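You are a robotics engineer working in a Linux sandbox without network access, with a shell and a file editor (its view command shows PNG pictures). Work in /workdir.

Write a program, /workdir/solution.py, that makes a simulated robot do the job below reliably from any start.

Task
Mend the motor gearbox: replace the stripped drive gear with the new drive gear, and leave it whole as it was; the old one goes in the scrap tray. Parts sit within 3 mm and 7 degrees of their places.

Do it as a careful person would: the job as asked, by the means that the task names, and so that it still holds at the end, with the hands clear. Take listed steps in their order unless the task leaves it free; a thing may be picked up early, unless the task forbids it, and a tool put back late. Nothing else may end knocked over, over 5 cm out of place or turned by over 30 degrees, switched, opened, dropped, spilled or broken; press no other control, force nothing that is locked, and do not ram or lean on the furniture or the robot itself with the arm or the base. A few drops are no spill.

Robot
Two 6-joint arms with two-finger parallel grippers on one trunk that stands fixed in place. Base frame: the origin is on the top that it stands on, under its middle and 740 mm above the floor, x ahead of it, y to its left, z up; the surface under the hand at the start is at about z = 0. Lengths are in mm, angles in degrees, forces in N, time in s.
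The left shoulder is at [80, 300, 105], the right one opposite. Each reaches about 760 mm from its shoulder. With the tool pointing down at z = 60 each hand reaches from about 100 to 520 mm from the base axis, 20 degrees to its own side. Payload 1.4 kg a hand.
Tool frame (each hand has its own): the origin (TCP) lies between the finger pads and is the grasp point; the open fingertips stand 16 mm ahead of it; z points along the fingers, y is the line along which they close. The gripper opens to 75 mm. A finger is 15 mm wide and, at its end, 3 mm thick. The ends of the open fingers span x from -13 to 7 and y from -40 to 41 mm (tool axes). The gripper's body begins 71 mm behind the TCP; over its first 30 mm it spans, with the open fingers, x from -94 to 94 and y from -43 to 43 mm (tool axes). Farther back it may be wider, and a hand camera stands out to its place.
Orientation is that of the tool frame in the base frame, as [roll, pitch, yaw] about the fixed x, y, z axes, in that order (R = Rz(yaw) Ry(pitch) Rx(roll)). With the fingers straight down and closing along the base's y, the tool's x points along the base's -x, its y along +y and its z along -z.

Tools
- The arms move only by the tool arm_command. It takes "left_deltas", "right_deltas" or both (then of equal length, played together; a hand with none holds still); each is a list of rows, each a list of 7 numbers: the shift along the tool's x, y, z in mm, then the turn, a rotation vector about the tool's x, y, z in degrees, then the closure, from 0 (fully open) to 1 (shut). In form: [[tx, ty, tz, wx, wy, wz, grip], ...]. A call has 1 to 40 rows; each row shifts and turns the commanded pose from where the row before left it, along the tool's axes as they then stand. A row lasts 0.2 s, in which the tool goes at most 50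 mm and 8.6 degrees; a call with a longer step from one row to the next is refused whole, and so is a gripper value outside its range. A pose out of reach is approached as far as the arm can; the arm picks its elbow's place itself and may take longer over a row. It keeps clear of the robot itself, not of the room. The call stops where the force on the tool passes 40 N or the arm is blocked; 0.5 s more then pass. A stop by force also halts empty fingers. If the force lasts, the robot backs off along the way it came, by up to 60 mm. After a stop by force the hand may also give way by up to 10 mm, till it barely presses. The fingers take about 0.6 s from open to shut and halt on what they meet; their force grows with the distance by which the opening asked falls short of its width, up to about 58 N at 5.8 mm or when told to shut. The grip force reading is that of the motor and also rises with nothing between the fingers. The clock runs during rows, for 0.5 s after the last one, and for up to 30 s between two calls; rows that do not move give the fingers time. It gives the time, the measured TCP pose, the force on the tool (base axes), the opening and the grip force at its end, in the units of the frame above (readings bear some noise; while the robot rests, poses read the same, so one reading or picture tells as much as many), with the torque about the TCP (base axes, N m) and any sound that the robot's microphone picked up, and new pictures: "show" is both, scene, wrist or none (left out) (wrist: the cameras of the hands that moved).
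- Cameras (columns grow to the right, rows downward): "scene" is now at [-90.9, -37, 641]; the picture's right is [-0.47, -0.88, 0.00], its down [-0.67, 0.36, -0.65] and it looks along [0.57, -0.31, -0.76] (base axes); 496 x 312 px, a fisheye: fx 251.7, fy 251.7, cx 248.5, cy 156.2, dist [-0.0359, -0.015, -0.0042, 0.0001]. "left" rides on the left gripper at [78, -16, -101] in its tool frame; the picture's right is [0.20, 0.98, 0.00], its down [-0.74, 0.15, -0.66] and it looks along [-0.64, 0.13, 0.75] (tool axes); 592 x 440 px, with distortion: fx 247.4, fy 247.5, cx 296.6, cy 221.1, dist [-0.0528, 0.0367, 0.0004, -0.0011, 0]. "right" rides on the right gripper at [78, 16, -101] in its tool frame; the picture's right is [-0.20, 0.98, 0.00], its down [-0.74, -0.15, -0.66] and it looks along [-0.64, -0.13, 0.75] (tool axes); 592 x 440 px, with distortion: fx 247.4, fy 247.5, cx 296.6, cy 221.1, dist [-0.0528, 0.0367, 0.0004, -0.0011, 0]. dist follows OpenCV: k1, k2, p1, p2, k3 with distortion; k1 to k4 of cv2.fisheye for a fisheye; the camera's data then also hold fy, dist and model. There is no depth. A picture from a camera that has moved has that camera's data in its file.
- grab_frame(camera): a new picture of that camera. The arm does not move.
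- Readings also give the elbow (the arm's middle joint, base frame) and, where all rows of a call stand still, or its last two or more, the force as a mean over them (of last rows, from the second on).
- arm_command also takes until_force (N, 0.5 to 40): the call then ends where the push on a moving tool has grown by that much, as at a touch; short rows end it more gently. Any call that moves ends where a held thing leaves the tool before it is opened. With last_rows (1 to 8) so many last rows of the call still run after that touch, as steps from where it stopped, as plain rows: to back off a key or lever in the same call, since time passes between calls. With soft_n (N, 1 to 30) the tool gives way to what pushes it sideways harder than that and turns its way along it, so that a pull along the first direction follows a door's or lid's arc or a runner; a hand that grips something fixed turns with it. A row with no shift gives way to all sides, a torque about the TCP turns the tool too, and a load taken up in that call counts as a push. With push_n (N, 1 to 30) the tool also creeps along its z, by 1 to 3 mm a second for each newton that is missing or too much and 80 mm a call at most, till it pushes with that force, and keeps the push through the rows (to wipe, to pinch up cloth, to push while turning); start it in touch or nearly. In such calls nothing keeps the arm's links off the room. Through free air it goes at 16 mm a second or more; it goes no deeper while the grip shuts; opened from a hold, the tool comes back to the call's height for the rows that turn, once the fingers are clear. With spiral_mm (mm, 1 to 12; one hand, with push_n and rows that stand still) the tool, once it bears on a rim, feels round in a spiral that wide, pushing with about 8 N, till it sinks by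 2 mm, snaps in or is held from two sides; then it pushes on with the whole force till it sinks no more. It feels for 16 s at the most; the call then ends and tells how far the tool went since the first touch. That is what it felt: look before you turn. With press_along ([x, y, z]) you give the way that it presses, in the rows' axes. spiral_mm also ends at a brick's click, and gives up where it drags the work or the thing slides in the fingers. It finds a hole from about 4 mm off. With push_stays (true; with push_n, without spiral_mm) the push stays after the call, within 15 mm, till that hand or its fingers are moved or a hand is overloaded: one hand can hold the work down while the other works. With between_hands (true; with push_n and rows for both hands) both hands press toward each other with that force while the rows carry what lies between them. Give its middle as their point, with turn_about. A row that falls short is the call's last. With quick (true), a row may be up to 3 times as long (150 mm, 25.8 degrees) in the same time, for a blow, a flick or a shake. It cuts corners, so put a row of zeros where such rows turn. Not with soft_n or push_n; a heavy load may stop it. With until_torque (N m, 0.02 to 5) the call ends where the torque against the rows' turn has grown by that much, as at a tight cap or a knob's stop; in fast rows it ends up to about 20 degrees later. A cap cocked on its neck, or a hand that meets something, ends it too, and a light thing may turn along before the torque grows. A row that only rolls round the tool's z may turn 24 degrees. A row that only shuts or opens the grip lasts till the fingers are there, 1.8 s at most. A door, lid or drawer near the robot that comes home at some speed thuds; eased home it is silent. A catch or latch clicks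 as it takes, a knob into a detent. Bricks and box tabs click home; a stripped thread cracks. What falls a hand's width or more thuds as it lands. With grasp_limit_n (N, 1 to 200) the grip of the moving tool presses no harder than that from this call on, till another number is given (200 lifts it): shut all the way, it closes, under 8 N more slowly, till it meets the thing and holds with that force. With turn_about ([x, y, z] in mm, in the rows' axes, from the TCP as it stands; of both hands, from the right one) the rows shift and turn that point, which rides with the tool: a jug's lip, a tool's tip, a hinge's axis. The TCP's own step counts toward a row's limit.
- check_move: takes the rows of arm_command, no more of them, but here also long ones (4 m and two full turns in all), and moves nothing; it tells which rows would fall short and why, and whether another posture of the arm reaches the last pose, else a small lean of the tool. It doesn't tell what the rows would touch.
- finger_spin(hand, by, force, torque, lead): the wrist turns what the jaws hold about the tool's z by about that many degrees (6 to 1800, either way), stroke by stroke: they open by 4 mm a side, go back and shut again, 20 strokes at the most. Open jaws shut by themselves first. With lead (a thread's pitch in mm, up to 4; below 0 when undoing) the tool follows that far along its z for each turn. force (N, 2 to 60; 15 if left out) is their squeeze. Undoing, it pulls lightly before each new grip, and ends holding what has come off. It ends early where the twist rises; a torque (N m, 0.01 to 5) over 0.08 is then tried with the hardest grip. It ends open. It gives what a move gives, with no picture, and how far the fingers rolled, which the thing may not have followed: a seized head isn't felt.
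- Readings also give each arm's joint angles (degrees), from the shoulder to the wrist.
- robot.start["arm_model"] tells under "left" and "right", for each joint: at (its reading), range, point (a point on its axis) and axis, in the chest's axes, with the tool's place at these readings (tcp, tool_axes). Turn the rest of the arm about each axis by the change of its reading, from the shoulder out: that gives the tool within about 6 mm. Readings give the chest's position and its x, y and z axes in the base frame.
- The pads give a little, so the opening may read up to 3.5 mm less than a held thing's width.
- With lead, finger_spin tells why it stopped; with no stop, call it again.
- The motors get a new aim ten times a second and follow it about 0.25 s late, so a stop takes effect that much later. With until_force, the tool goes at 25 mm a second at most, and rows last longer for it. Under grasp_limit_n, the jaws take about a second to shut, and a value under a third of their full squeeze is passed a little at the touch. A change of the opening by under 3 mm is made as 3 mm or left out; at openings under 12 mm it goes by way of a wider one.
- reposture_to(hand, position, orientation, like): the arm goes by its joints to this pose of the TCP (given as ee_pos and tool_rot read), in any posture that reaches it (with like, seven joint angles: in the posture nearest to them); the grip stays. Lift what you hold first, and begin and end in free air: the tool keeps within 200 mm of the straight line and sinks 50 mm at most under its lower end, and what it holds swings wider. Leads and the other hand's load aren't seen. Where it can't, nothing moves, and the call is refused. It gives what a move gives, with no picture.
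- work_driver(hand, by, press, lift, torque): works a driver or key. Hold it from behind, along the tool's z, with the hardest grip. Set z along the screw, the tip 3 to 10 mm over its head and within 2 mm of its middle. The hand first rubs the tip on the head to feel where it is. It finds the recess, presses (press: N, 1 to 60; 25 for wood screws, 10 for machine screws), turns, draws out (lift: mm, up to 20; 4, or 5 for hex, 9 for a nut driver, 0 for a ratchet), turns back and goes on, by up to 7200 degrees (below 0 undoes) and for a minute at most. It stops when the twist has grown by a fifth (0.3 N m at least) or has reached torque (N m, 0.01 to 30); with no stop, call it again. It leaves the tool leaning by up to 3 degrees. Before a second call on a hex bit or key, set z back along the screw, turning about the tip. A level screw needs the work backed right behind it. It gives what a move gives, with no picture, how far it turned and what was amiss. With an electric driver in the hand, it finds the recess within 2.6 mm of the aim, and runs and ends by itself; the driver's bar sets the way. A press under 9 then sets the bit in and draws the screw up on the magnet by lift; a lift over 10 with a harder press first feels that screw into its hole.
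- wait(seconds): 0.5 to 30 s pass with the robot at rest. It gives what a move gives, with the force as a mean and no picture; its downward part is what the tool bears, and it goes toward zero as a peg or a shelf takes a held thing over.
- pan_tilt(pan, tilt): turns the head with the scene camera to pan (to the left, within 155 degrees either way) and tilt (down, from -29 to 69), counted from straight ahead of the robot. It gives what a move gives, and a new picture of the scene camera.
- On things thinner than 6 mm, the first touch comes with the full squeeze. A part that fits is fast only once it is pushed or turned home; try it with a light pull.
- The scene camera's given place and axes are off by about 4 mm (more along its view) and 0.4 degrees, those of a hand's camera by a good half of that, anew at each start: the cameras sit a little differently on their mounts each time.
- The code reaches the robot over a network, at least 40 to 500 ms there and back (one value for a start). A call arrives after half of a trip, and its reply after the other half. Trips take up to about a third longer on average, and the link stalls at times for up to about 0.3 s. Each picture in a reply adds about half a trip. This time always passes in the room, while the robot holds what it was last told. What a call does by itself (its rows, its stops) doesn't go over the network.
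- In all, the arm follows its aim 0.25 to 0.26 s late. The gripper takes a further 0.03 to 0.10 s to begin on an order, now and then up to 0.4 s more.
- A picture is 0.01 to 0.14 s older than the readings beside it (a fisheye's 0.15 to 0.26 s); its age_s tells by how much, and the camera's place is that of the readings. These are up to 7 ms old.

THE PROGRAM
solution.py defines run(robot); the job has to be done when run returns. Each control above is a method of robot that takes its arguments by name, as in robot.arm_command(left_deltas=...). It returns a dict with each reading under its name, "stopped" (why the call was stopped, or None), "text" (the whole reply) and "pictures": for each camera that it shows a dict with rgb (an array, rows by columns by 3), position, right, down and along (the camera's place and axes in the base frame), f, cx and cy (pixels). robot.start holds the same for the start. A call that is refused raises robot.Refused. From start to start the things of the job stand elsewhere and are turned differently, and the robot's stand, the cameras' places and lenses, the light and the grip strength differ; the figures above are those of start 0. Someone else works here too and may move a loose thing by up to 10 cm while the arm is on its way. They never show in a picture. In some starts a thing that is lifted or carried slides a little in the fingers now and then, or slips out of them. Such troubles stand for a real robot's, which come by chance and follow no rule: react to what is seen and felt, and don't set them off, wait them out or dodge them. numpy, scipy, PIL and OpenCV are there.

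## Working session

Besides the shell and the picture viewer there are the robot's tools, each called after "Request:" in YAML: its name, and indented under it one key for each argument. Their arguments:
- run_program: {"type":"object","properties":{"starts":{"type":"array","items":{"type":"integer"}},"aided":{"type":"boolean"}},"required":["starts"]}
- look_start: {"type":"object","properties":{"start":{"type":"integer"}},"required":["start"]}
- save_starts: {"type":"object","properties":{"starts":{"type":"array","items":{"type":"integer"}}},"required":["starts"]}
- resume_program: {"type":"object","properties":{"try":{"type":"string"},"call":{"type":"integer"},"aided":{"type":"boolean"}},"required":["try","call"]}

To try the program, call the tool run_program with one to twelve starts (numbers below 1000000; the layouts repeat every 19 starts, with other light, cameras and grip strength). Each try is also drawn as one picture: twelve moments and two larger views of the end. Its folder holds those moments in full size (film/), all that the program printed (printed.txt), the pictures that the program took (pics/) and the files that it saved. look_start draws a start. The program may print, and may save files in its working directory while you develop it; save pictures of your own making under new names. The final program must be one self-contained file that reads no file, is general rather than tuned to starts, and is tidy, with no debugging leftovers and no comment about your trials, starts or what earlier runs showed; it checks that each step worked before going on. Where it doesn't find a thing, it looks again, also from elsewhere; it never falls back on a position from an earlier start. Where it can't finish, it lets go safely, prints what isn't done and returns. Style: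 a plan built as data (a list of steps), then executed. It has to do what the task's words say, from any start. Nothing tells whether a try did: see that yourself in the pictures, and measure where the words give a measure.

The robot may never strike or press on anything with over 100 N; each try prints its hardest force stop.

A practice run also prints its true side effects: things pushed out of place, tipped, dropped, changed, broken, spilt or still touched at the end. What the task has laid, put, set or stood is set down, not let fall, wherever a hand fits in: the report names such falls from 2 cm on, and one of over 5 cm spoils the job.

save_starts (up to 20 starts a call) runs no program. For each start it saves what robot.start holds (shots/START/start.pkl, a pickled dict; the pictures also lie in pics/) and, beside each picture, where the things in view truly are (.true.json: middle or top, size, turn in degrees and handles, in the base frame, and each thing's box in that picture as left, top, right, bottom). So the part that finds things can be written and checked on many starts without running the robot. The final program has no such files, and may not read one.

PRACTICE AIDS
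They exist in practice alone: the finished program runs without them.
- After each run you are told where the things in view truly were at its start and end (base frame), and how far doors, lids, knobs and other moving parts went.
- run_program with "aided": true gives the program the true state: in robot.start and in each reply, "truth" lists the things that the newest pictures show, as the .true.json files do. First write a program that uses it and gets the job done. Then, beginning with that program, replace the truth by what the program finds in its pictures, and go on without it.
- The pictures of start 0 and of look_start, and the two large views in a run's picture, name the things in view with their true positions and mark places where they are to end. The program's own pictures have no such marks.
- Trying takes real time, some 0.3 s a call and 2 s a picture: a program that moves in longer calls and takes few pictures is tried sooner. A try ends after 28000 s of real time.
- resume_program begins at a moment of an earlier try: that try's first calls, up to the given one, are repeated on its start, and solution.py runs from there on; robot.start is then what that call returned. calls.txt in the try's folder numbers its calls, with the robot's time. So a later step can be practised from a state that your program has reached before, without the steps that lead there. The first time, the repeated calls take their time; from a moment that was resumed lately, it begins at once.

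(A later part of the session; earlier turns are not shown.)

```bash
cd /workdir; wc -l src/* dev/*; cat src/a_head.py src/b_shape.py src/c_models.py
```

```text
   108 src/a_head.py
   113 src/b_shape.py
   105 src/c_models.py
   214 src/d_view.py
    98 src/e_belief.py
   265 src/f_arm.py
   162 src/g_bench.py
   140 src/h_search.py
   166 src/i_plan.py
   169 src/j_skill.py
    33 src/k_run.py
    77 dev/ba.py
  4553 dev/ba1.pkl
    61 dev/ba1.py
    64 dev/base.py
     2 dev/bl.py
    11 dev/crop.py
   101 dev/d1.py
    30 dev/dbg.py
    35 dev/dd.py
    15 dev/e1.py
    43 dev/e2.py
    53 dev/e3.py
    75 dev/e4.py
    94 dev/e5.py
    19 dev/e6.py
     4 dev/ed.py
    58 dev/fing.py
    29 dev/fs.py
    13 dev/fv.py
    33 dev/geo.py
    17 dev/grid.py
    18 dev/h1.py
    30 dev/k2.py
    44 dev/kin.py
     8 dev/ld.py
    50 dev/main.py
     2 dev/mk.sh
    15 dev/mont.py
    50 dev/pl.py
    11 dev/st.py
     8 dev/t.py
    14 dev/tp.py
     5 dev/unpack.py
    14 dev/vz.py
  7229 total
from dataclasses import dataclass
from itertools import islice, product

import cv2
import numpy as np
from scipy.linalg import block_diag
from scipy.spatial import ConvexHull
from scipy.spatial.transform import Rotation


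# ----------------------------------------------------------------------------- frames

UP = np.array([0.0, 0.0, 1.0])


def turn(vector):
    """The rotation matrix of a rotation vector in degrees."""
    return cv2.Rodrigues(np.radians(np.asarray(vector, float)))[0]


def turn_of(rotation):
    """The rotation vector, in degrees, of a rotation matrix."""
    return Rotation.from_matrix(rotation).as_rotvec(degrees=True)


def frame(place=(0, 0, 0), rotation=None):
    pose = np.eye(4)
    pose[:3, 3] = place
    if rotation is not None:
        pose[:3, :3] = rotation
    return pose


def upright(x, y, yaw=0.0, z=0.0):
    return frame((x, y, z), turn((0, 0, yaw)))


def inverse(pose):
    return frame(-pose[:3, :3].T @ pose[:3, 3], pose[:3, :3].T)


def carry(pose, points):
    return np.asarray(points, float) @ pose[:3, :3].T + pose[:3, 3]


def nudge(six):
    """The frame of a shift (mm) and a turn (degrees)."""
    return frame(six[:3], turn(six[3:]))


def shifted(pose, by):
    return frame(pose[:3, 3] + by, pose[:3, :3])


def above(pose, height):
    return shifted(pose, UP * height)


def gap_between(pose, other):
    """The shift (mm) and the turn (degrees), in base axes, that take `pose` to `other`."""
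    return np.r_[other[:3, 3] - pose[:3, 3], turn_of(other[:3, :3] @ pose[:3, :3].T)]


def span(pose, other):
    """How far apart two poses are, a degree counting as 6 mm."""
    gap = gap_between(pose, other)
    return max(np.linalg.norm(gap[:3]), 6 * np.linalg.norm(gap[3:]), 1e-6)


def toward(pose, other, share):
    gap = share * gap_between(pose, other)
    return frame(pose[:3, 3] + gap[:3], turn(gap[3:]) @ pose[:3, :3])


def heading(vector):
    return float(np.degrees(np.arctan2(vector[1], vector[0])))


def bearing(angle):
    return np.array([np.cos(np.radians(angle)), np.sin(np.radians(angle)), 0.0])


def wrap(angle, period=360.0):
    return (angle + period / 2) % period - period / 2


def lean_of(pose):
    """The angle, in degrees, between a frame's z and the upright."""
    return float(np.degrees(np.arccos(np.clip(pose[2, 2], -1, 1))))


def dot(vectors, others):
    return np.einsum("...i,...i", vectors, others)


def unit(vectors):
    return vectors / np.maximum(np.linalg.norm(vectors, axis=-1, keepdims=True), 1e-9)


def tool_axes(course, pitch):
    """Fingers that close level and point `pitch` degrees below the heading `course`."""
    return turn((0, 0, course)) @ turn((0, 90 + pitch, 0))


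def course_of(tool):
    return heading(tool[:3, 1]) - 90


# ----------------------------------------------------------------------------- shapes

def tone(rgb):
    """Log brightness, warmth and greenness: their steps outlast a change of light."""
    log = np.log(np.asarray(rgb, np.float32) + 20)
    red, green, blue = log[..., 0], log[..., 1], log[..., 2]
    return np.stack([0.2 * red + 0.3 * green + 0.1 * blue, red - blue,
                     1.5 * (green - 0.5 * (red + blue))], axis=-1)


COLOURS = {  # a face that looks up, a face that looks sideways
    "table": ((132, 132, 138), (132, 132, 138)),
    "iron": ((85, 85, 92), (55, 56, 62)),
    "black": ((62, 62, 64), (35, 35, 37)),
    "blue": ((62, 64, 75), (45, 50, 62)),
    "orange": ((210, 95, 55), (175, 70, 38)),
    "copper": ((160, 72, 28), (140, 60, 20)),
    "zinc": ((170, 170, 168), (125, 125, 123)),
    "steel": ((165, 163, 160), (115, 110, 105)),
    "brass": ((190, 155, 70), (140, 110, 45)),
    "seal": ((75, 120, 200), (75, 120, 200)),
    "rust": ((105, 70, 48), (70, 42, 24)),
    "teeth": ((140, 135, 130), (110, 108, 105)),
    "slate": ((78, 80, 90), (62, 63, 73)),
    "shade": ((95, 95, 93), (75, 75, 73)),
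    "bush": ((140, 85, 15), (140, 85, 15)),
    "pine": ((205, 170, 115), (145, 115, 72)),
    "oak": ((190, 138, 88), (128, 80, 40)),
    "red": ((150, 28, 28), (120, 20, 20)),
    "hole": ((45, 35, 28), (45, 35, 28)),
}
TONES = {name: tone(faces) for name, faces in COLOURS.items()}


class Solid:
    """An upright prism whose outline is a rectangle (half sides a, b) grown by r.

    `edges` names those worth looking for: t(op), f(oot), s(ides). A `hollow` one is open at the top.
    """

    def __init__(self, colour, z0, z1, r, x=0.0, y=0.0, a=0.0, b=0.0, edges="tfs", hollow=False):
        self.colour, self.edges, self.hollow = colour, edges, hollow
        self.z0, self.z1, self.r = z0, z1, r
        self.centre, self.half = np.array([x, y], float), np.array([a, b], float)
        angles = np.radians(np.arange(0, 360, 10 if r > 3 else 45))
        normals = np.c_[np.cos(angles), np.sin(angles), 0 * angles]
        reach = normals[:, :2] @ self.centre + np.abs(normals[:, :2]) @ self.half + r - 0.25
        self.planes = np.vstack([[0, 0, 1, -z1], [0, 0, -1, z0], np.c_[normals, -reach]])
        self.middle = np.array([x, y, (z0 + z1) / 2])
        self.bound = np.hypot(np.hypot(a, b) + r, (z1 - z0) / 2) + 1
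        self.rim, runs = self.outline()
        self.lines = [(np.c_[self.rim, np.full(len(runs), z)], np.c_[runs, np.zeros(len(runs))])
                      for kind, z in (("t", z1), ("f", z0)) if kind in edges]

    def outline(self):
        """The middles and the runs of short pieces round the outline."""
        step = np.clip((self.r + self.half.max()) / 10, 1.0, 5.0)
        signs = np.array([(1, 1), (-1, 1), (-1, -1), (1, -1), (1, 1)])
        knots = []
        for k in range(4):
            angles = np.linspace(k, k + 1, 2 + int(self.r * np.pi / 2 / step)) * np.pi / 2
            arc = signs[k] * self.half + self.r * np.c_[np.cos(angles), np.sin(angles)]
            side = (signs[k + 1] - signs[k]) * self.half
            count = int(np.ceil(np.linalg.norm(side) / step))
            knots += [*arc[:-1], *(arc[-1] + side * i / count for i in range(count))]
        runs = np.roll(knots, -1, axis=0) - knots
        return self.centre + knots + runs / 2, runs

    def samples(self, eye):
        """For each edge seen from `eye`, the middles and the runs of its pieces."""
        if "s" not in self.edges:
            return self.lines
        rays, ahead = self.rim - eye[:2], self.centre - eye[:2]
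        aside = np.arctan2(rays @ (-ahead[1], ahead[0]), rays @ ahead)
        count = max(2, int((self.z1 - self.z0) / 2))
        runs = np.tile(UP * (self.z1 - self.z0) / count, (count, 1))
        return self.lines + [((*widest, self.z0) + runs.cumsum(axis=0) - runs / 2, runs)
                             for widest in self.rim[[aside.argmin(), aside.argmax()]]]

    def distance(self, points):
        beyond = np.abs(points[:, :2] - self.centre) - self.half
        aside = np.linalg.norm(np.maximum(beyond, 0), axis=1) + np.minimum(beyond.max(axis=1), 0) - self.r
        over = np.maximum(self.z0 - points[:, 2], points[:, 2] - self.z1)
        aside = np.abs(aside) if self.hollow else aside
        return np.hypot(np.maximum(aside, 0), np.maximum(over, 0)) + np.minimum(np.maximum(aside, over), 0)


def block(colour, z0, z1, length, width, bevel=0.5, **more):
    return Solid(colour, z0, z1, bevel, a=length / 2 - bevel, b=width / 2 - bevel, **more)


def patch(colour, z, r, **more):
    """A round mark or the mouth of a hole: on a top face or, at a height of nought or less, on the foot."""
    if z <= 0:
        return Solid(colour, z - 0.02, z + 0.1, r, **{"edges": "f", **more})
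    return Solid(colour, z - 0.1, z + 0.02, r, **{"edges": "t", **more})


def marks(height, *rings):
    """Rings (colour, radius), the widest first, that are alike on both faces of a part."""
    return [patch(colour, z, r) for i, (colour, r) in enumerate(rings) for z in (-0.02 * i, height + 0.02 * i)]


def entry(planes, eye, rays, hollow=False):
    """Where rays from `eye` meet a convex body (inf if never), and by which plane they enter it."""
    slope = planes[:, :3] @ rays.T + 1e-12
    at = -(planes[:, :3] @ eye + planes[:, 3])[:, None] / slope
    inward = np.where(slope < 0, at, -np.inf)
    first, last = inward.max(axis=0), np.where(slope > 0, at, np.inf).min(axis=0)
    plane = inward.argmax(axis=0)
    return np.where((first < last) & (last > 0), np.where(hollow & (plane == 0), last, first), np.inf), plane


SPINDLE, MOTOR = -13.0, 13.0
SHAPES = {
    "case": [block("iron", 0, 14.8, 131.7, 109.7, 1.5, edges="t"),
             Solid("iron", 14.8, 25, 26.3, x=SPINDLE, edges="f"),
             Solid("orange", 25, 52, 19, x=SPINDLE, edges=""),
             Solid("orange", 52, 61.5, 27.9, a=13.1, edges="ts"),
             Solid("zinc", 61.6, 66, 24.5, a=13, edges="", hollow=True),
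             patch("bush", 61.7, 5.3, x=MOTOR),
             Solid("steel", 62, 68, 8, x=SPINDLE, edges=""),
             Solid("steel", 68, 102, 5, x=SPINDLE, edges="s")],
    "cover": [Solid("zinc", 0, 47.5, 28.1, a=13), patch("hole", 47.5, 5.8, x=MOTOR), patch("shade", 0, 25.3, a=13)],
    "coil": [Solid("black", 0, 5.1, 25.8), Solid("copper", 5.1, 8.4, 24, edges=""),
             Solid("black", 8.4, 44, 25.8, edges="tf"), Solid("blue", 10.5, 41.5, 27.3, edges="s"),
             Solid("copper", 44, 47.5, 24, edges=""), Solid("black", 47.5, 52, 25.8), *marks(52, ("hole", 19.5))],
    "armature": [Solid("steel", 0, 6, 2.4, edges=""), Solid("steel", 6, 27, 3.85, edges="s"),
                 Solid("steel", 27, 54.2, 4.9, edges="s"), Solid("black", 54.2, 61.2, 16.9, edges="fs"),
                 Solid("copper", 65.3, 71.3, 15, edges="f"), Solid("blue", 71.3, 104.5, 17.3),
                 Solid("copper", 104.5, 112, 15, edges=""), Solid("copper", 112, 125.1, 10.9, edges="ts"),
                 Solid("steel", 125.1, 137.5, 3.9, edges="s")],
    "bearing": [Solid("steel", 0, 7.8, 12.6, edges="fs"), *marks(7.8, ("seal", 11), ("steel", 7.4), ("hole", 5.3))],
    "ratchet": [Solid("slate", 0, 7.5, 16.1), patch("teeth", 7.5, 16.1, edges=""), patch("blue", 7.52, 8.75),
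                patch("hole", 0, 5.3)],
    "spacer": [Solid("brass", 0, 7.2, 10.1), *marks(7.2, ("hole", 5.2))],
    "old gear": [Solid("rust", 0, 10, 21.4), *marks(10, ("hole", 5.45))],
    "new gear": [Solid("steel", 0, 10, 21.4), *marks(10, ("hole", 5.3))],
    "board": [block("pine", 0, 9, 270.2, 230, edges="t"), block("oak", 9, 24.4, 270.2, 7.7, y=111.2),
              *(Solid("oak", 9, 21, 13, x=x, y=-80, edges="") for x in (-94, -31, 31, 94))],
    "rest": [block("oak", 9, 64.5, 29.3, 29.3), patch("hole", 64.5, 5.65)],
    "spares": [block("pine", 0, 9, 90, 90, edges="t"), block("oak", 9, 24.4, 90, 7.6, y=41.3),
               Solid("oak", 9, 17, 13, y=-5, edges="")],
    "tray": [block("red", 4, 28, 109.2, 109.2, 12, edges="t", hollow=True)],
}
TABLE = (0, 640), (-480, 700)  # the part of it, along x and y, on which things are looked for
ROBOT = [Solid("iron", 0, 92, 1, a=49, b=330), Solid("iron", 0, 600, 84, x=-77),
         *(Solid("iron", 0, 150, 60, x=68, y=y) for y in (300, -300))]
PARKED_ARM = Solid("iron", 200, 600, 75, x=-130, a=120)  # about the point on the table under its tool


@dataclass(frozen=True)
class Stance:
    """A way in which a part rests on a level face, and how it is gripped then."""
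    width: float
    toe: float  # the height of the fingertips over that face
    pitches: tuple  # of the fingers, the best first
    period: int = 0  # the turn about the upright after which it looks the same; nought if it is round
    tipped: tuple = (0, 0, 0)  # its turn from upright
    foot: tuple = (0, 0, 0)  # the point of it that lies on that face, under the middle of the grip

    def pose(self):
        return frame(rotation=turn(self.tipped)) @ frame(-np.array(self.foot))


RING_PITCHES, FALLEN_PITCHES = (80, 72, 64, 58, 88), (75, 60, 90, 50)


def lying(width, level, period=180):
    """The stance of a round part on its side, gripped at this level of its axis."""
    return Stance(width, width / 2 - 7, FALLEN_PITCHES, period, (0, 90, 0), (width / 2, 0, level))


def ring(width, height):
    return Stance(width, height - 5.5, RING_PITCHES), lying(width, height / 2)


STANCES = {  # the first of each is upright
    "coil": (Stance(54.3, 20, (56, 52)), lying(54.3, 20)),
    "armature": (Stance(34.1, 76, (60, 56, 52)), lying(34.1, 78, 360)),
    "cover": (Stance(55.5, 10, (75, 82, 68, 88, 60), 180),
              Stance(55.5, 27, FALLEN_PITCHES, 180, (180, 0, 0), (0, 0, 47.5)),
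              *(Stance(47.5, 34, FALLEN_PITCHES, 180, (90 * side, 0, 0), (0, -28.1 * side, 23.75)) for side in (1, -1))),
    "bearing": ring(25.5, 8.2),
    "ratchet": (*ring(31.5, 7.5), Stance(31.5, 2, RING_PITCHES, 0, (180, 0, 0), (0, 0, 7.5))),
    "spacer": ring(19.7, 7.2),
    "old gear": ring(42.3, 7.5),
    "new gear": ring(42.3, 7.5),
}
WEIGHTS = {"coil": 4.0, "armature": 2.5, "cover": 1.4, "bearing": 0.2, "ratchet": 0.4, "spacer": 0.15,
           "old gear": 0.9, "new gear": 0.9}
PARTS = STANCES


@dataclass(frozen=True)
class Socket:
    """The place of a part's foot on another thing, and the heights at which to stop on the way down to it."""
    place: tuple
    stops: tuple  # the first is just over the mouth; the others are just over or just past a narrow spot


ON_SPINDLE = (106.5, 98)
SOCKETS = {
    ("coil", "case"): Socket((MOTOR, 0, 110), (198, 172, 155, 121)),
    ("armature", "case"): Socket((MOTOR, 0, 56), (114, 100, 86, 78, 66)),
    ("cover", "case"): Socket((0, 0, 62), (107, 82, 70)),
    ("bearing", "case"): Socket((SPINDLE, 0, 95), ON_SPINDLE),
    ("ratchet", "case"): Socket((SPINDLE, 0, 86), ON_SPINDLE),
    ("spacer", "case"): Socket((SPINDLE, 0, 78), ON_SPINDLE),
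    ("old gear", "case"): Socket((SPINDLE, 0, 68), ON_SPINDLE),
    ("new gear", "case"): Socket((SPINDLE, 0, 68), ON_SPINDLE),
    ("armature", "rest"): Socket((0, 0, 10.6), (68.5, 54, 41, 33)),
    ("new gear", "spares"): Socket((0, -5, 17), (32,)),
}
FLOORS = {"board": (9, 135, 107), "spares": (9, 45, 37), "tray": (4, 48, 48),  # height, half length, half width
          "case": (14.8, 66, 55)}
```

```bash
cd /workdir; cat src/d_view.py src/e_belief.py
```

```text
# ----------------------------------------------------------------------------- pictures

class View:
    """One picture with its lens and its camera's pose; `blinds` are convex bodies that hide what lies behind them."""

    def __init__(self, picture, eye, blinds=()):
        self.eye = eye
        self.focal = np.array([picture["f"], picture["fy"]])
        self.centre = np.array([picture["cx"], picture["cy"]]) - 0.5
        self.dist = np.asarray(picture["dist"], float)
        self.fisheye = picture["model"] == "fisheye"
        self.blinds = list(blinds)
        rgb = np.asarray(picture["rgb"], np.float32)
        self.size = np.array(rgb.shape[1::-1])
        self.smooth = cv2.GaussianBlur(rgb, (0, 0), 0.6)
        self.tones = {}

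    def tone(self, blur):
        if blur not in self.tones:
            self.tones[blur] = cv2.GaussianBlur(tone(self.smooth), (0, 0), blur)
        return self.tones[blur]

    def project(self, points):
        k = self.dist
        if self.fisheye:
            radius = np.maximum(np.hypot(points[..., 0], points[..., 1]), 1e-9)
            angle = np.arctan2(radius, points[..., 2])
            flat = points[..., :2] * (angle * np.polyval([*k[::-1], 1], angle ** 2) / radius)[..., None]
        else:
            x, y = (np.clip(points[..., i] / np.maximum(points[..., 2], 1.0), -2, 2) for i in (0, 1))
            r2 = x * x + y * y
            gain = 1 + r2 * (k[0] + r2 * (k[1] + r2 * k[4]))
            flat = np.stack([x * gain + 2 * k[2] * x * y + k[3] * (r2 + 2 * x * x),
                             y * gain + 2 * k[3] * x * y + k[2] * (r2 + 2 * y * y)], axis=-1)
        return self.centre + self.focal * flat

    def inside(self, pixels, margin=5):
        return ((pixels > margin) & (pixels < self.size - 1 - margin)).all(axis=-1)

    def hides(self, points):
        """Which of these points in the camera's frame lie behind a blind?"""
        hidden = np.zeros(len(points), bool)
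        for planes in self.blinds:
            hidden |= entry(planes, np.zeros(3), points)[0] < 1
        return hidden

    @staticmethod
    def read(image, pixels):
        return cv2.remap(image, np.ascontiguousarray(pixels, np.float32), None, cv2.INTER_LINEAR,
                         borderMode=cv2.BORDER_REPLICATE)


def cast(rays, shapes, poses, up):
    """The distance and the tone of the first solid that each ray meets."""
    depth = np.full(len(rays), np.inf)
    tones = np.tile(TONES["table"][0], (len(rays), 1))
    for solids, pose in zip(shapes, poses):
        eye, local = inverse(pose)[:3, 3], rays @ pose[:3, :3]
        for solid in solids:
            ahead = solid.middle - eye
            near = np.flatnonzero(local @ ahead > np.sqrt(max(ahead @ ahead - solid.bound ** 2, 0)))
            if len(near):
                at, plane = entry(solid.planes, eye, local[near], solid.hollow)
                nearer = at < depth[near]
                depth[near[nearer]] = at[nearer]
                lit = np.clip(solid.planes[plane[nearer], :3] @ (up @ pose[:3, :3]), 0, 1)
                tones[near[nearer]] = np.c_[lit, 1 - lit] @ TONES[solid.colour]
    return depth, tones


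class Edges:
    """Pieces of edge in the camera's frame, each with the step of tone expected across it."""

    def __init__(self, view, points, runs, steps, body, line):
        self.points, self.step, self.body, self.line = points, steps, body, line
        self.pixels = view.project(points)
        self.slopes = np.stack([view.project(points + axis) - self.pixels for axis in 0.1 * np.eye(3)],
                               axis=-1) / 0.1
        along = np.einsum("nij,nj->ni", self.slopes, runs)
        self.normal = unit(along[:, ::-1] * (-1, 1))
        self.length = np.linalg.norm(along, axis=1)

    def motion(self, twists):
        """Pixels moved for a unit of each parameter, given each body's (shift, turn) for it."""
        twist = twists[self.body]
        moved = twist[:, :, :3] + np.cross(twist[:, :, 3:], self.points[:, None])
        return self.slopes @ moved.transpose(0, 2, 1)

    def likeness(self, view, moves, gap, chosen=slice(None)):
        """How like the expected steps of tone those in the picture are, from -1 to 1."""
        image, pixels = view.tone(gap / 2), (self.pixels[chosen] + moves).astype(np.float32)
        aside, step = (gap * self.normal[chosen]).astype(np.float32), self.step[chosen].astype(np.float32)
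        seen = view.read(image, pixels + aside) - view.read(image, pixels - aside)
        return 2 * dot(seen, step) / (dot(seen, seen) + dot(step, step) + 0.01)

    def match(self, view, spread):
        """For each piece, the offset along its normal to the likeliest edge, and its worth."""
        offsets = np.arange(-np.ceil(2.5 * spread) - 2, np.ceil(2.5 * spread) + 2.1, 0.5)
        line = self.pixels[:, None] + offsets[None, :, None] * self.normal[:, None]
        along = (self.normal[:, ::-1] * (1, -1))[:, None]
        profile = sum(view.read(view.smooth, line + s * along) for s in (-1, 0, 1)) / 3
        strength = np.linalg.norm(profile[:, 3:-1] - profile[:, 1:-3], axis=-1)
        before, peak, after = strength[:, :-2], strength[:, 1:-1], strength[:, 2:]
        tones = tone(profile)
        seen, step = tones[:, 6:] - tones[:, :-6], self.step[:, None]
        agree = dot(seen, step) / np.sqrt((dot(seen, seen) + 0.003) * (dot(step, step) + 0.003))
        sure = np.clip(np.linalg.norm(step, axis=-1) / 0.3, 0, 1)
        worth = (1 - sure) * 0.6 + sure * np.clip(agree, 0, 1) ** 2
        worth = worth * peak ** 2 / (peak ** 2 + 100) * ((peak >= before) & (peak > after))
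        best = (worth * np.exp(-0.5 * (offsets[3:-3] / spread) ** 2)).argmax(axis=1)
        at = np.arange(len(best)), best
        bend = np.minimum(before[at] - 2 * peak[at] + after[at], -1e-6)
        return offsets[3:-3][best] + 0.25 * np.clip((before[at] - after[at]) / bend, -1, 1), worth[at]


def pieces(shapes, poses):
    """All pieces of edge of the shapes: their middles, runs, bodies and lines."""
    points, runs, bodies = [], [], []
    for body, (solids, pose) in enumerate(zip(shapes, poses)):
        eye = inverse(pose)[:3, 3]
        for solid in solids:
            for middles, steps in solid.samples(eye):
                points.append(carry(pose, middles))
                runs.append(steps @ pose[:3, :3].T)
                bodies.append(body)
    lines = np.repeat(np.arange(len(runs)), [len(steps) for steps in runs])
    return np.vstack(points), np.vstack(runs), np.array(bodies)[lines], lines


def sight(view, shapes, poses, first=None):
    """The edges that the shapes, or the `first` few of them, would show at these poses in the camera's frame."""
    points, runs, body, line = pieces(shapes[:first], poses)
    kept = np.flatnonzero((points[:, 2] > 20) & view.inside(view.project(points)))
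    rays, distance = unit(points[kept]), np.linalg.norm(points[kept], axis=1)
    aside = unit(np.cross(rays, runs[kept])) * 1.3 / view.focal[0]
    depths, tones = cast(unit(np.vstack([rays, rays + aside, rays - aside])), shapes, poses, view.eye[2, :3])
    depths, tones = depths.reshape(3, -1), tones.reshape(3, -1, 3)
    clear = (depths[0] > distance - 1.2) & (depths[1:].max(axis=0) > distance - 3) & ~view.hides(points[kept])
    kept = kept[clear]
    return Edges(view, points[kept], runs[kept], (tones[1] - tones[2])[clear], body[kept], line[kept])


def twists_of(place, values):
    """Each body's motion in the camera's frame for a unit of each parameter."""
    backs = np.array([inverse(pose) for pose in place(values)])
    change = np.array([place(values + step) for step in 0.01 * np.eye(len(values))]) @ backs - np.eye(4)
    return change[:, :, (0, 1, 2, 2, 0, 1), (3, 3, 3, 1, 2, 0)].transpose(1, 0, 2) / 0.01


def search(view, see, place, mean, cov, rng):
    """The likeliest parameters within the whole doubt `cov`, by narrowing random trials."""
    values, spread, weigh = mean, cov, np.linalg.inv(cov)
    edges = None
    for gap in (6, 6, 4, 4, 3, 2, 2):
        if edges is None:
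            edges = see(place(values))
            weight = edges.length * np.clip(np.linalg.norm(edges.step, axis=1), 0, 0.5)
            if weight.sum() < 5:
                break
            chosen = rng.choice(len(weight), 250, p=weight / weight.sum())
            motion = edges.motion(twists_of(place, values))[chosen].reshape(-1, len(mean))
            seen = motion.T @ motion / len(chosen)
        if np.sqrt((seen * spread).sum()) < max(gap / 3, 1.5):
            continue
        trials = rng.standard_normal((1200, len(mean))) @ np.linalg.cholesky(spread).T
        trials[0] = 0
        moves = (trials @ motion.T).reshape(len(trials), -1, 2)
        off = values + trials - mean
        score = edges.likeness(view, moves, gap, chosen).mean(axis=1) - 0.003 * ((off @ weigh) * off).sum(axis=1)
        best = trials[np.argsort(-score)[:40]]
        step = best[:6].mean(axis=0)
        scatter = ((best - step) @ seen * (best - step)).sum(axis=1).mean()
        values, edges = values + step, None
        spread = np.linalg.inv(weigh + seen * 6 / max(scatter, 0.5 * gap ** 2))
    return values


@dataclass
class Fit:
    values: np.ndarray
    cov: np.ndarray
    shown: np.ndarray  # for each body, the pixels of edge that it should show
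    found: np.ndarray  # and the share of them that the picture bears out
    weakest: tuple  # these two for all bodies together, across the direction in which they are least

    def score(self):
        return self.shown @ (self.found - 0.3)


def refine(view, see, place, mean, cov, values, spreads=(3, 2, 1.3, 1, 0.8)):
    """Settles the parameters on the picture's edges, as a Kalman update of (mean, cov)."""
    weigh, twists = np.linalg.inv(cov), twists_of(place, values)
    for spread in spreads:
        edges = see(place(values))
        if len(edges.body) < 10:
            return Fit(mean, cov, np.zeros(len(twists)), np.zeros(len(twists)), (0, 0))
        offset, worth = edges.match(view, spread)
        slope = np.einsum("ni,nik->nk", edges.normal, edges.motion(twists))
        share = edges.length / (4 + np.bincount(edges.line, edges.length)[edges.line] / 12)
        change = np.zeros(len(values))
        for _ in range(4):
            miss = offset - slope @ change
            weight = share * worth / (1 + (miss / (0.7 * spread)) ** 2) ** 2 / 0.5 ** 2
            gain = weigh + slope.T @ (slope * weight[:, None])
            change = np.linalg.solve(gain, slope.T @ (weight * offset) + weigh @ (mean - values))
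        values = values + change
    clear = edges.length * np.clip(np.linalg.norm(edges.step, axis=1) / 0.3, 0.1, 1)
    met = clear * (np.abs(miss) < 1.0) * (worth > 0.25)
    shown, found = (np.bincount(edges.body, lengths, len(twists)) for lengths in (clear, met))
    facing = 2 * (edges.normal @ np.array([bearing(angle)[:2] for angle in range(0, 180, 30)]).T) ** 2
    weakest = (clear @ facing).min(), (met @ facing / (clear @ facing + 1)).min()
    return Fit(values, np.linalg.inv(gain), shown, found / np.maximum(shown, 1), weakest)


# ----------------------------------------------------------------------------- belief

class Belief:
    """Blocks of corrections to the arms and to the things' places, with their joint covariance."""

    def __init__(self):
        self.mean, self.cov = np.zeros(0), np.zeros((0, 0))

    def add(self, doubt):
        self.mean = np.r_[self.mean, np.zeros(len(doubt))]
        self.cov = block_diag(self.cov, np.diag(np.square(doubt, dtype=float)))
        return np.arange(len(self.mean) - len(doubt), len(self.mean))

    def blur(self, block, doubt):
        self.cov[block, block] += np.square(doubt)

    def fade(self, block, keep, doubt):
        """Keeps the share `keep` of what was learnt about a block that strays by `doubt`."""
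        keep = np.broadcast_to(keep, len(block))
        self.mean[block] *= keep
        self.cov[block] *= keep[:, None]
        self.cov[:, block] *= keep
        self.blur(block, np.sqrt(1 - keep ** 2) * doubt)

    def part(self, chosen):
        return self.mean[chosen], self.cov[np.ix_(chosen, chosen)]

    def learn(self, chosen, mean, cov):
        """Takes in a better estimate of the chosen entries."""
        old_mean, old_cov = self.part(chosen)
        gain = np.linalg.solve(old_cov, self.cov[chosen]).T
        self.mean = self.mean + gain @ (mean - old_mean)
        self.cov = self.cov + gain @ (cov - old_cov) @ gain.T
        self.cov = (self.cov + self.cov.T) / 2

    def observe(self, slopes, seen, doubt):
        """Takes in measurements that are linear in the state."""
        gain = np.linalg.solve(slopes @ self.cov @ slopes.T + np.diag(np.square(doubt)), slopes @ self.cov).T
        self.mean = self.mean + gain @ (seen - slopes @ self.mean)
        self.cov = self.cov - gain @ slopes @ self.cov


def flat(shift, yaw=0.0):
    """The doubt about a thing that stands on a level face."""
    return np.maximum((shift, shift, 0.05, 0.02, 0.02, yaw), 0.02)


class Thing:
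    """A rigid thing at the place `seat` on its parent: another thing, a hand, or None for the table."""

    def __init__(self, name, belief):
        self.name, self.shape, self.belief = name, SHAPES[name], belief
        self.block = belief.add(np.ones(6))
        self.parent, self.seat, self.doubt, self.pivot, self.last_seen = None, None, None, None, None
        self.height = max(solid.z1 for solid in self.shape)
        self.outline = np.vstack([np.c_[rim, np.full(len(rim), z)] for solid in self.shape for z in (solid.z0, solid.z1)
                                  for rim in [solid.rim[::1 + len(solid.rim) // 16]]])
        self.radius = np.linalg.norm(self.outline[:, :2], axis=1).max()

    def put(self, parent, seat, doubt, pivot=frame()):
        """Sets its place anew, with a doubt that is given along and about the axes of `pivot`."""
        self.parent, self.seat, self.doubt, self.pivot = parent, seat, np.asarray(doubt, float), pivot
        self.belief.fade(self.block, 0.0, self.doubt)

    def pose(self, state=None):
        state = self.belief.mean if state is None else state
        local = self.seat @ self.pivot @ nudge(state[self.block]) @ inverse(self.pivot)
        return local if self.parent is None else self.parent.pose(state) @ local

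    def seat_on(self, carrier):
        """Its pose in the frame of a thing that it rides on."""
        local = self.seat @ self.pivot @ nudge(self.belief.mean[self.block]) @ inverse(self.pivot)
        return local if self.parent is carrier else self.parent.seat_on(carrier) @ local

    def blocks(self):
        """The entries of the belief that its pose depends on."""
        return self.block if self.parent is None else np.r_[self.block, self.parent.blocks()]

    def known(self):
        return all(thing.seat is not None for thing in self.lineage())

    def socket(self):
        """The socket that it sits in, if any."""
        return socket_of(self, self.parent)

    def lineage(self):
        """The things that it rides on, from the table up, and itself."""
        return (self.parent.lineage() if isinstance(self.parent, Thing) else []) + [self]


def socket_of(part, parent):
    return SOCKETS.get((part.name, parent.name)) if isinstance(parent, Thing) else None


def pose_of(parent):
    return np.eye(4) if parent is None else parent.pose()
```

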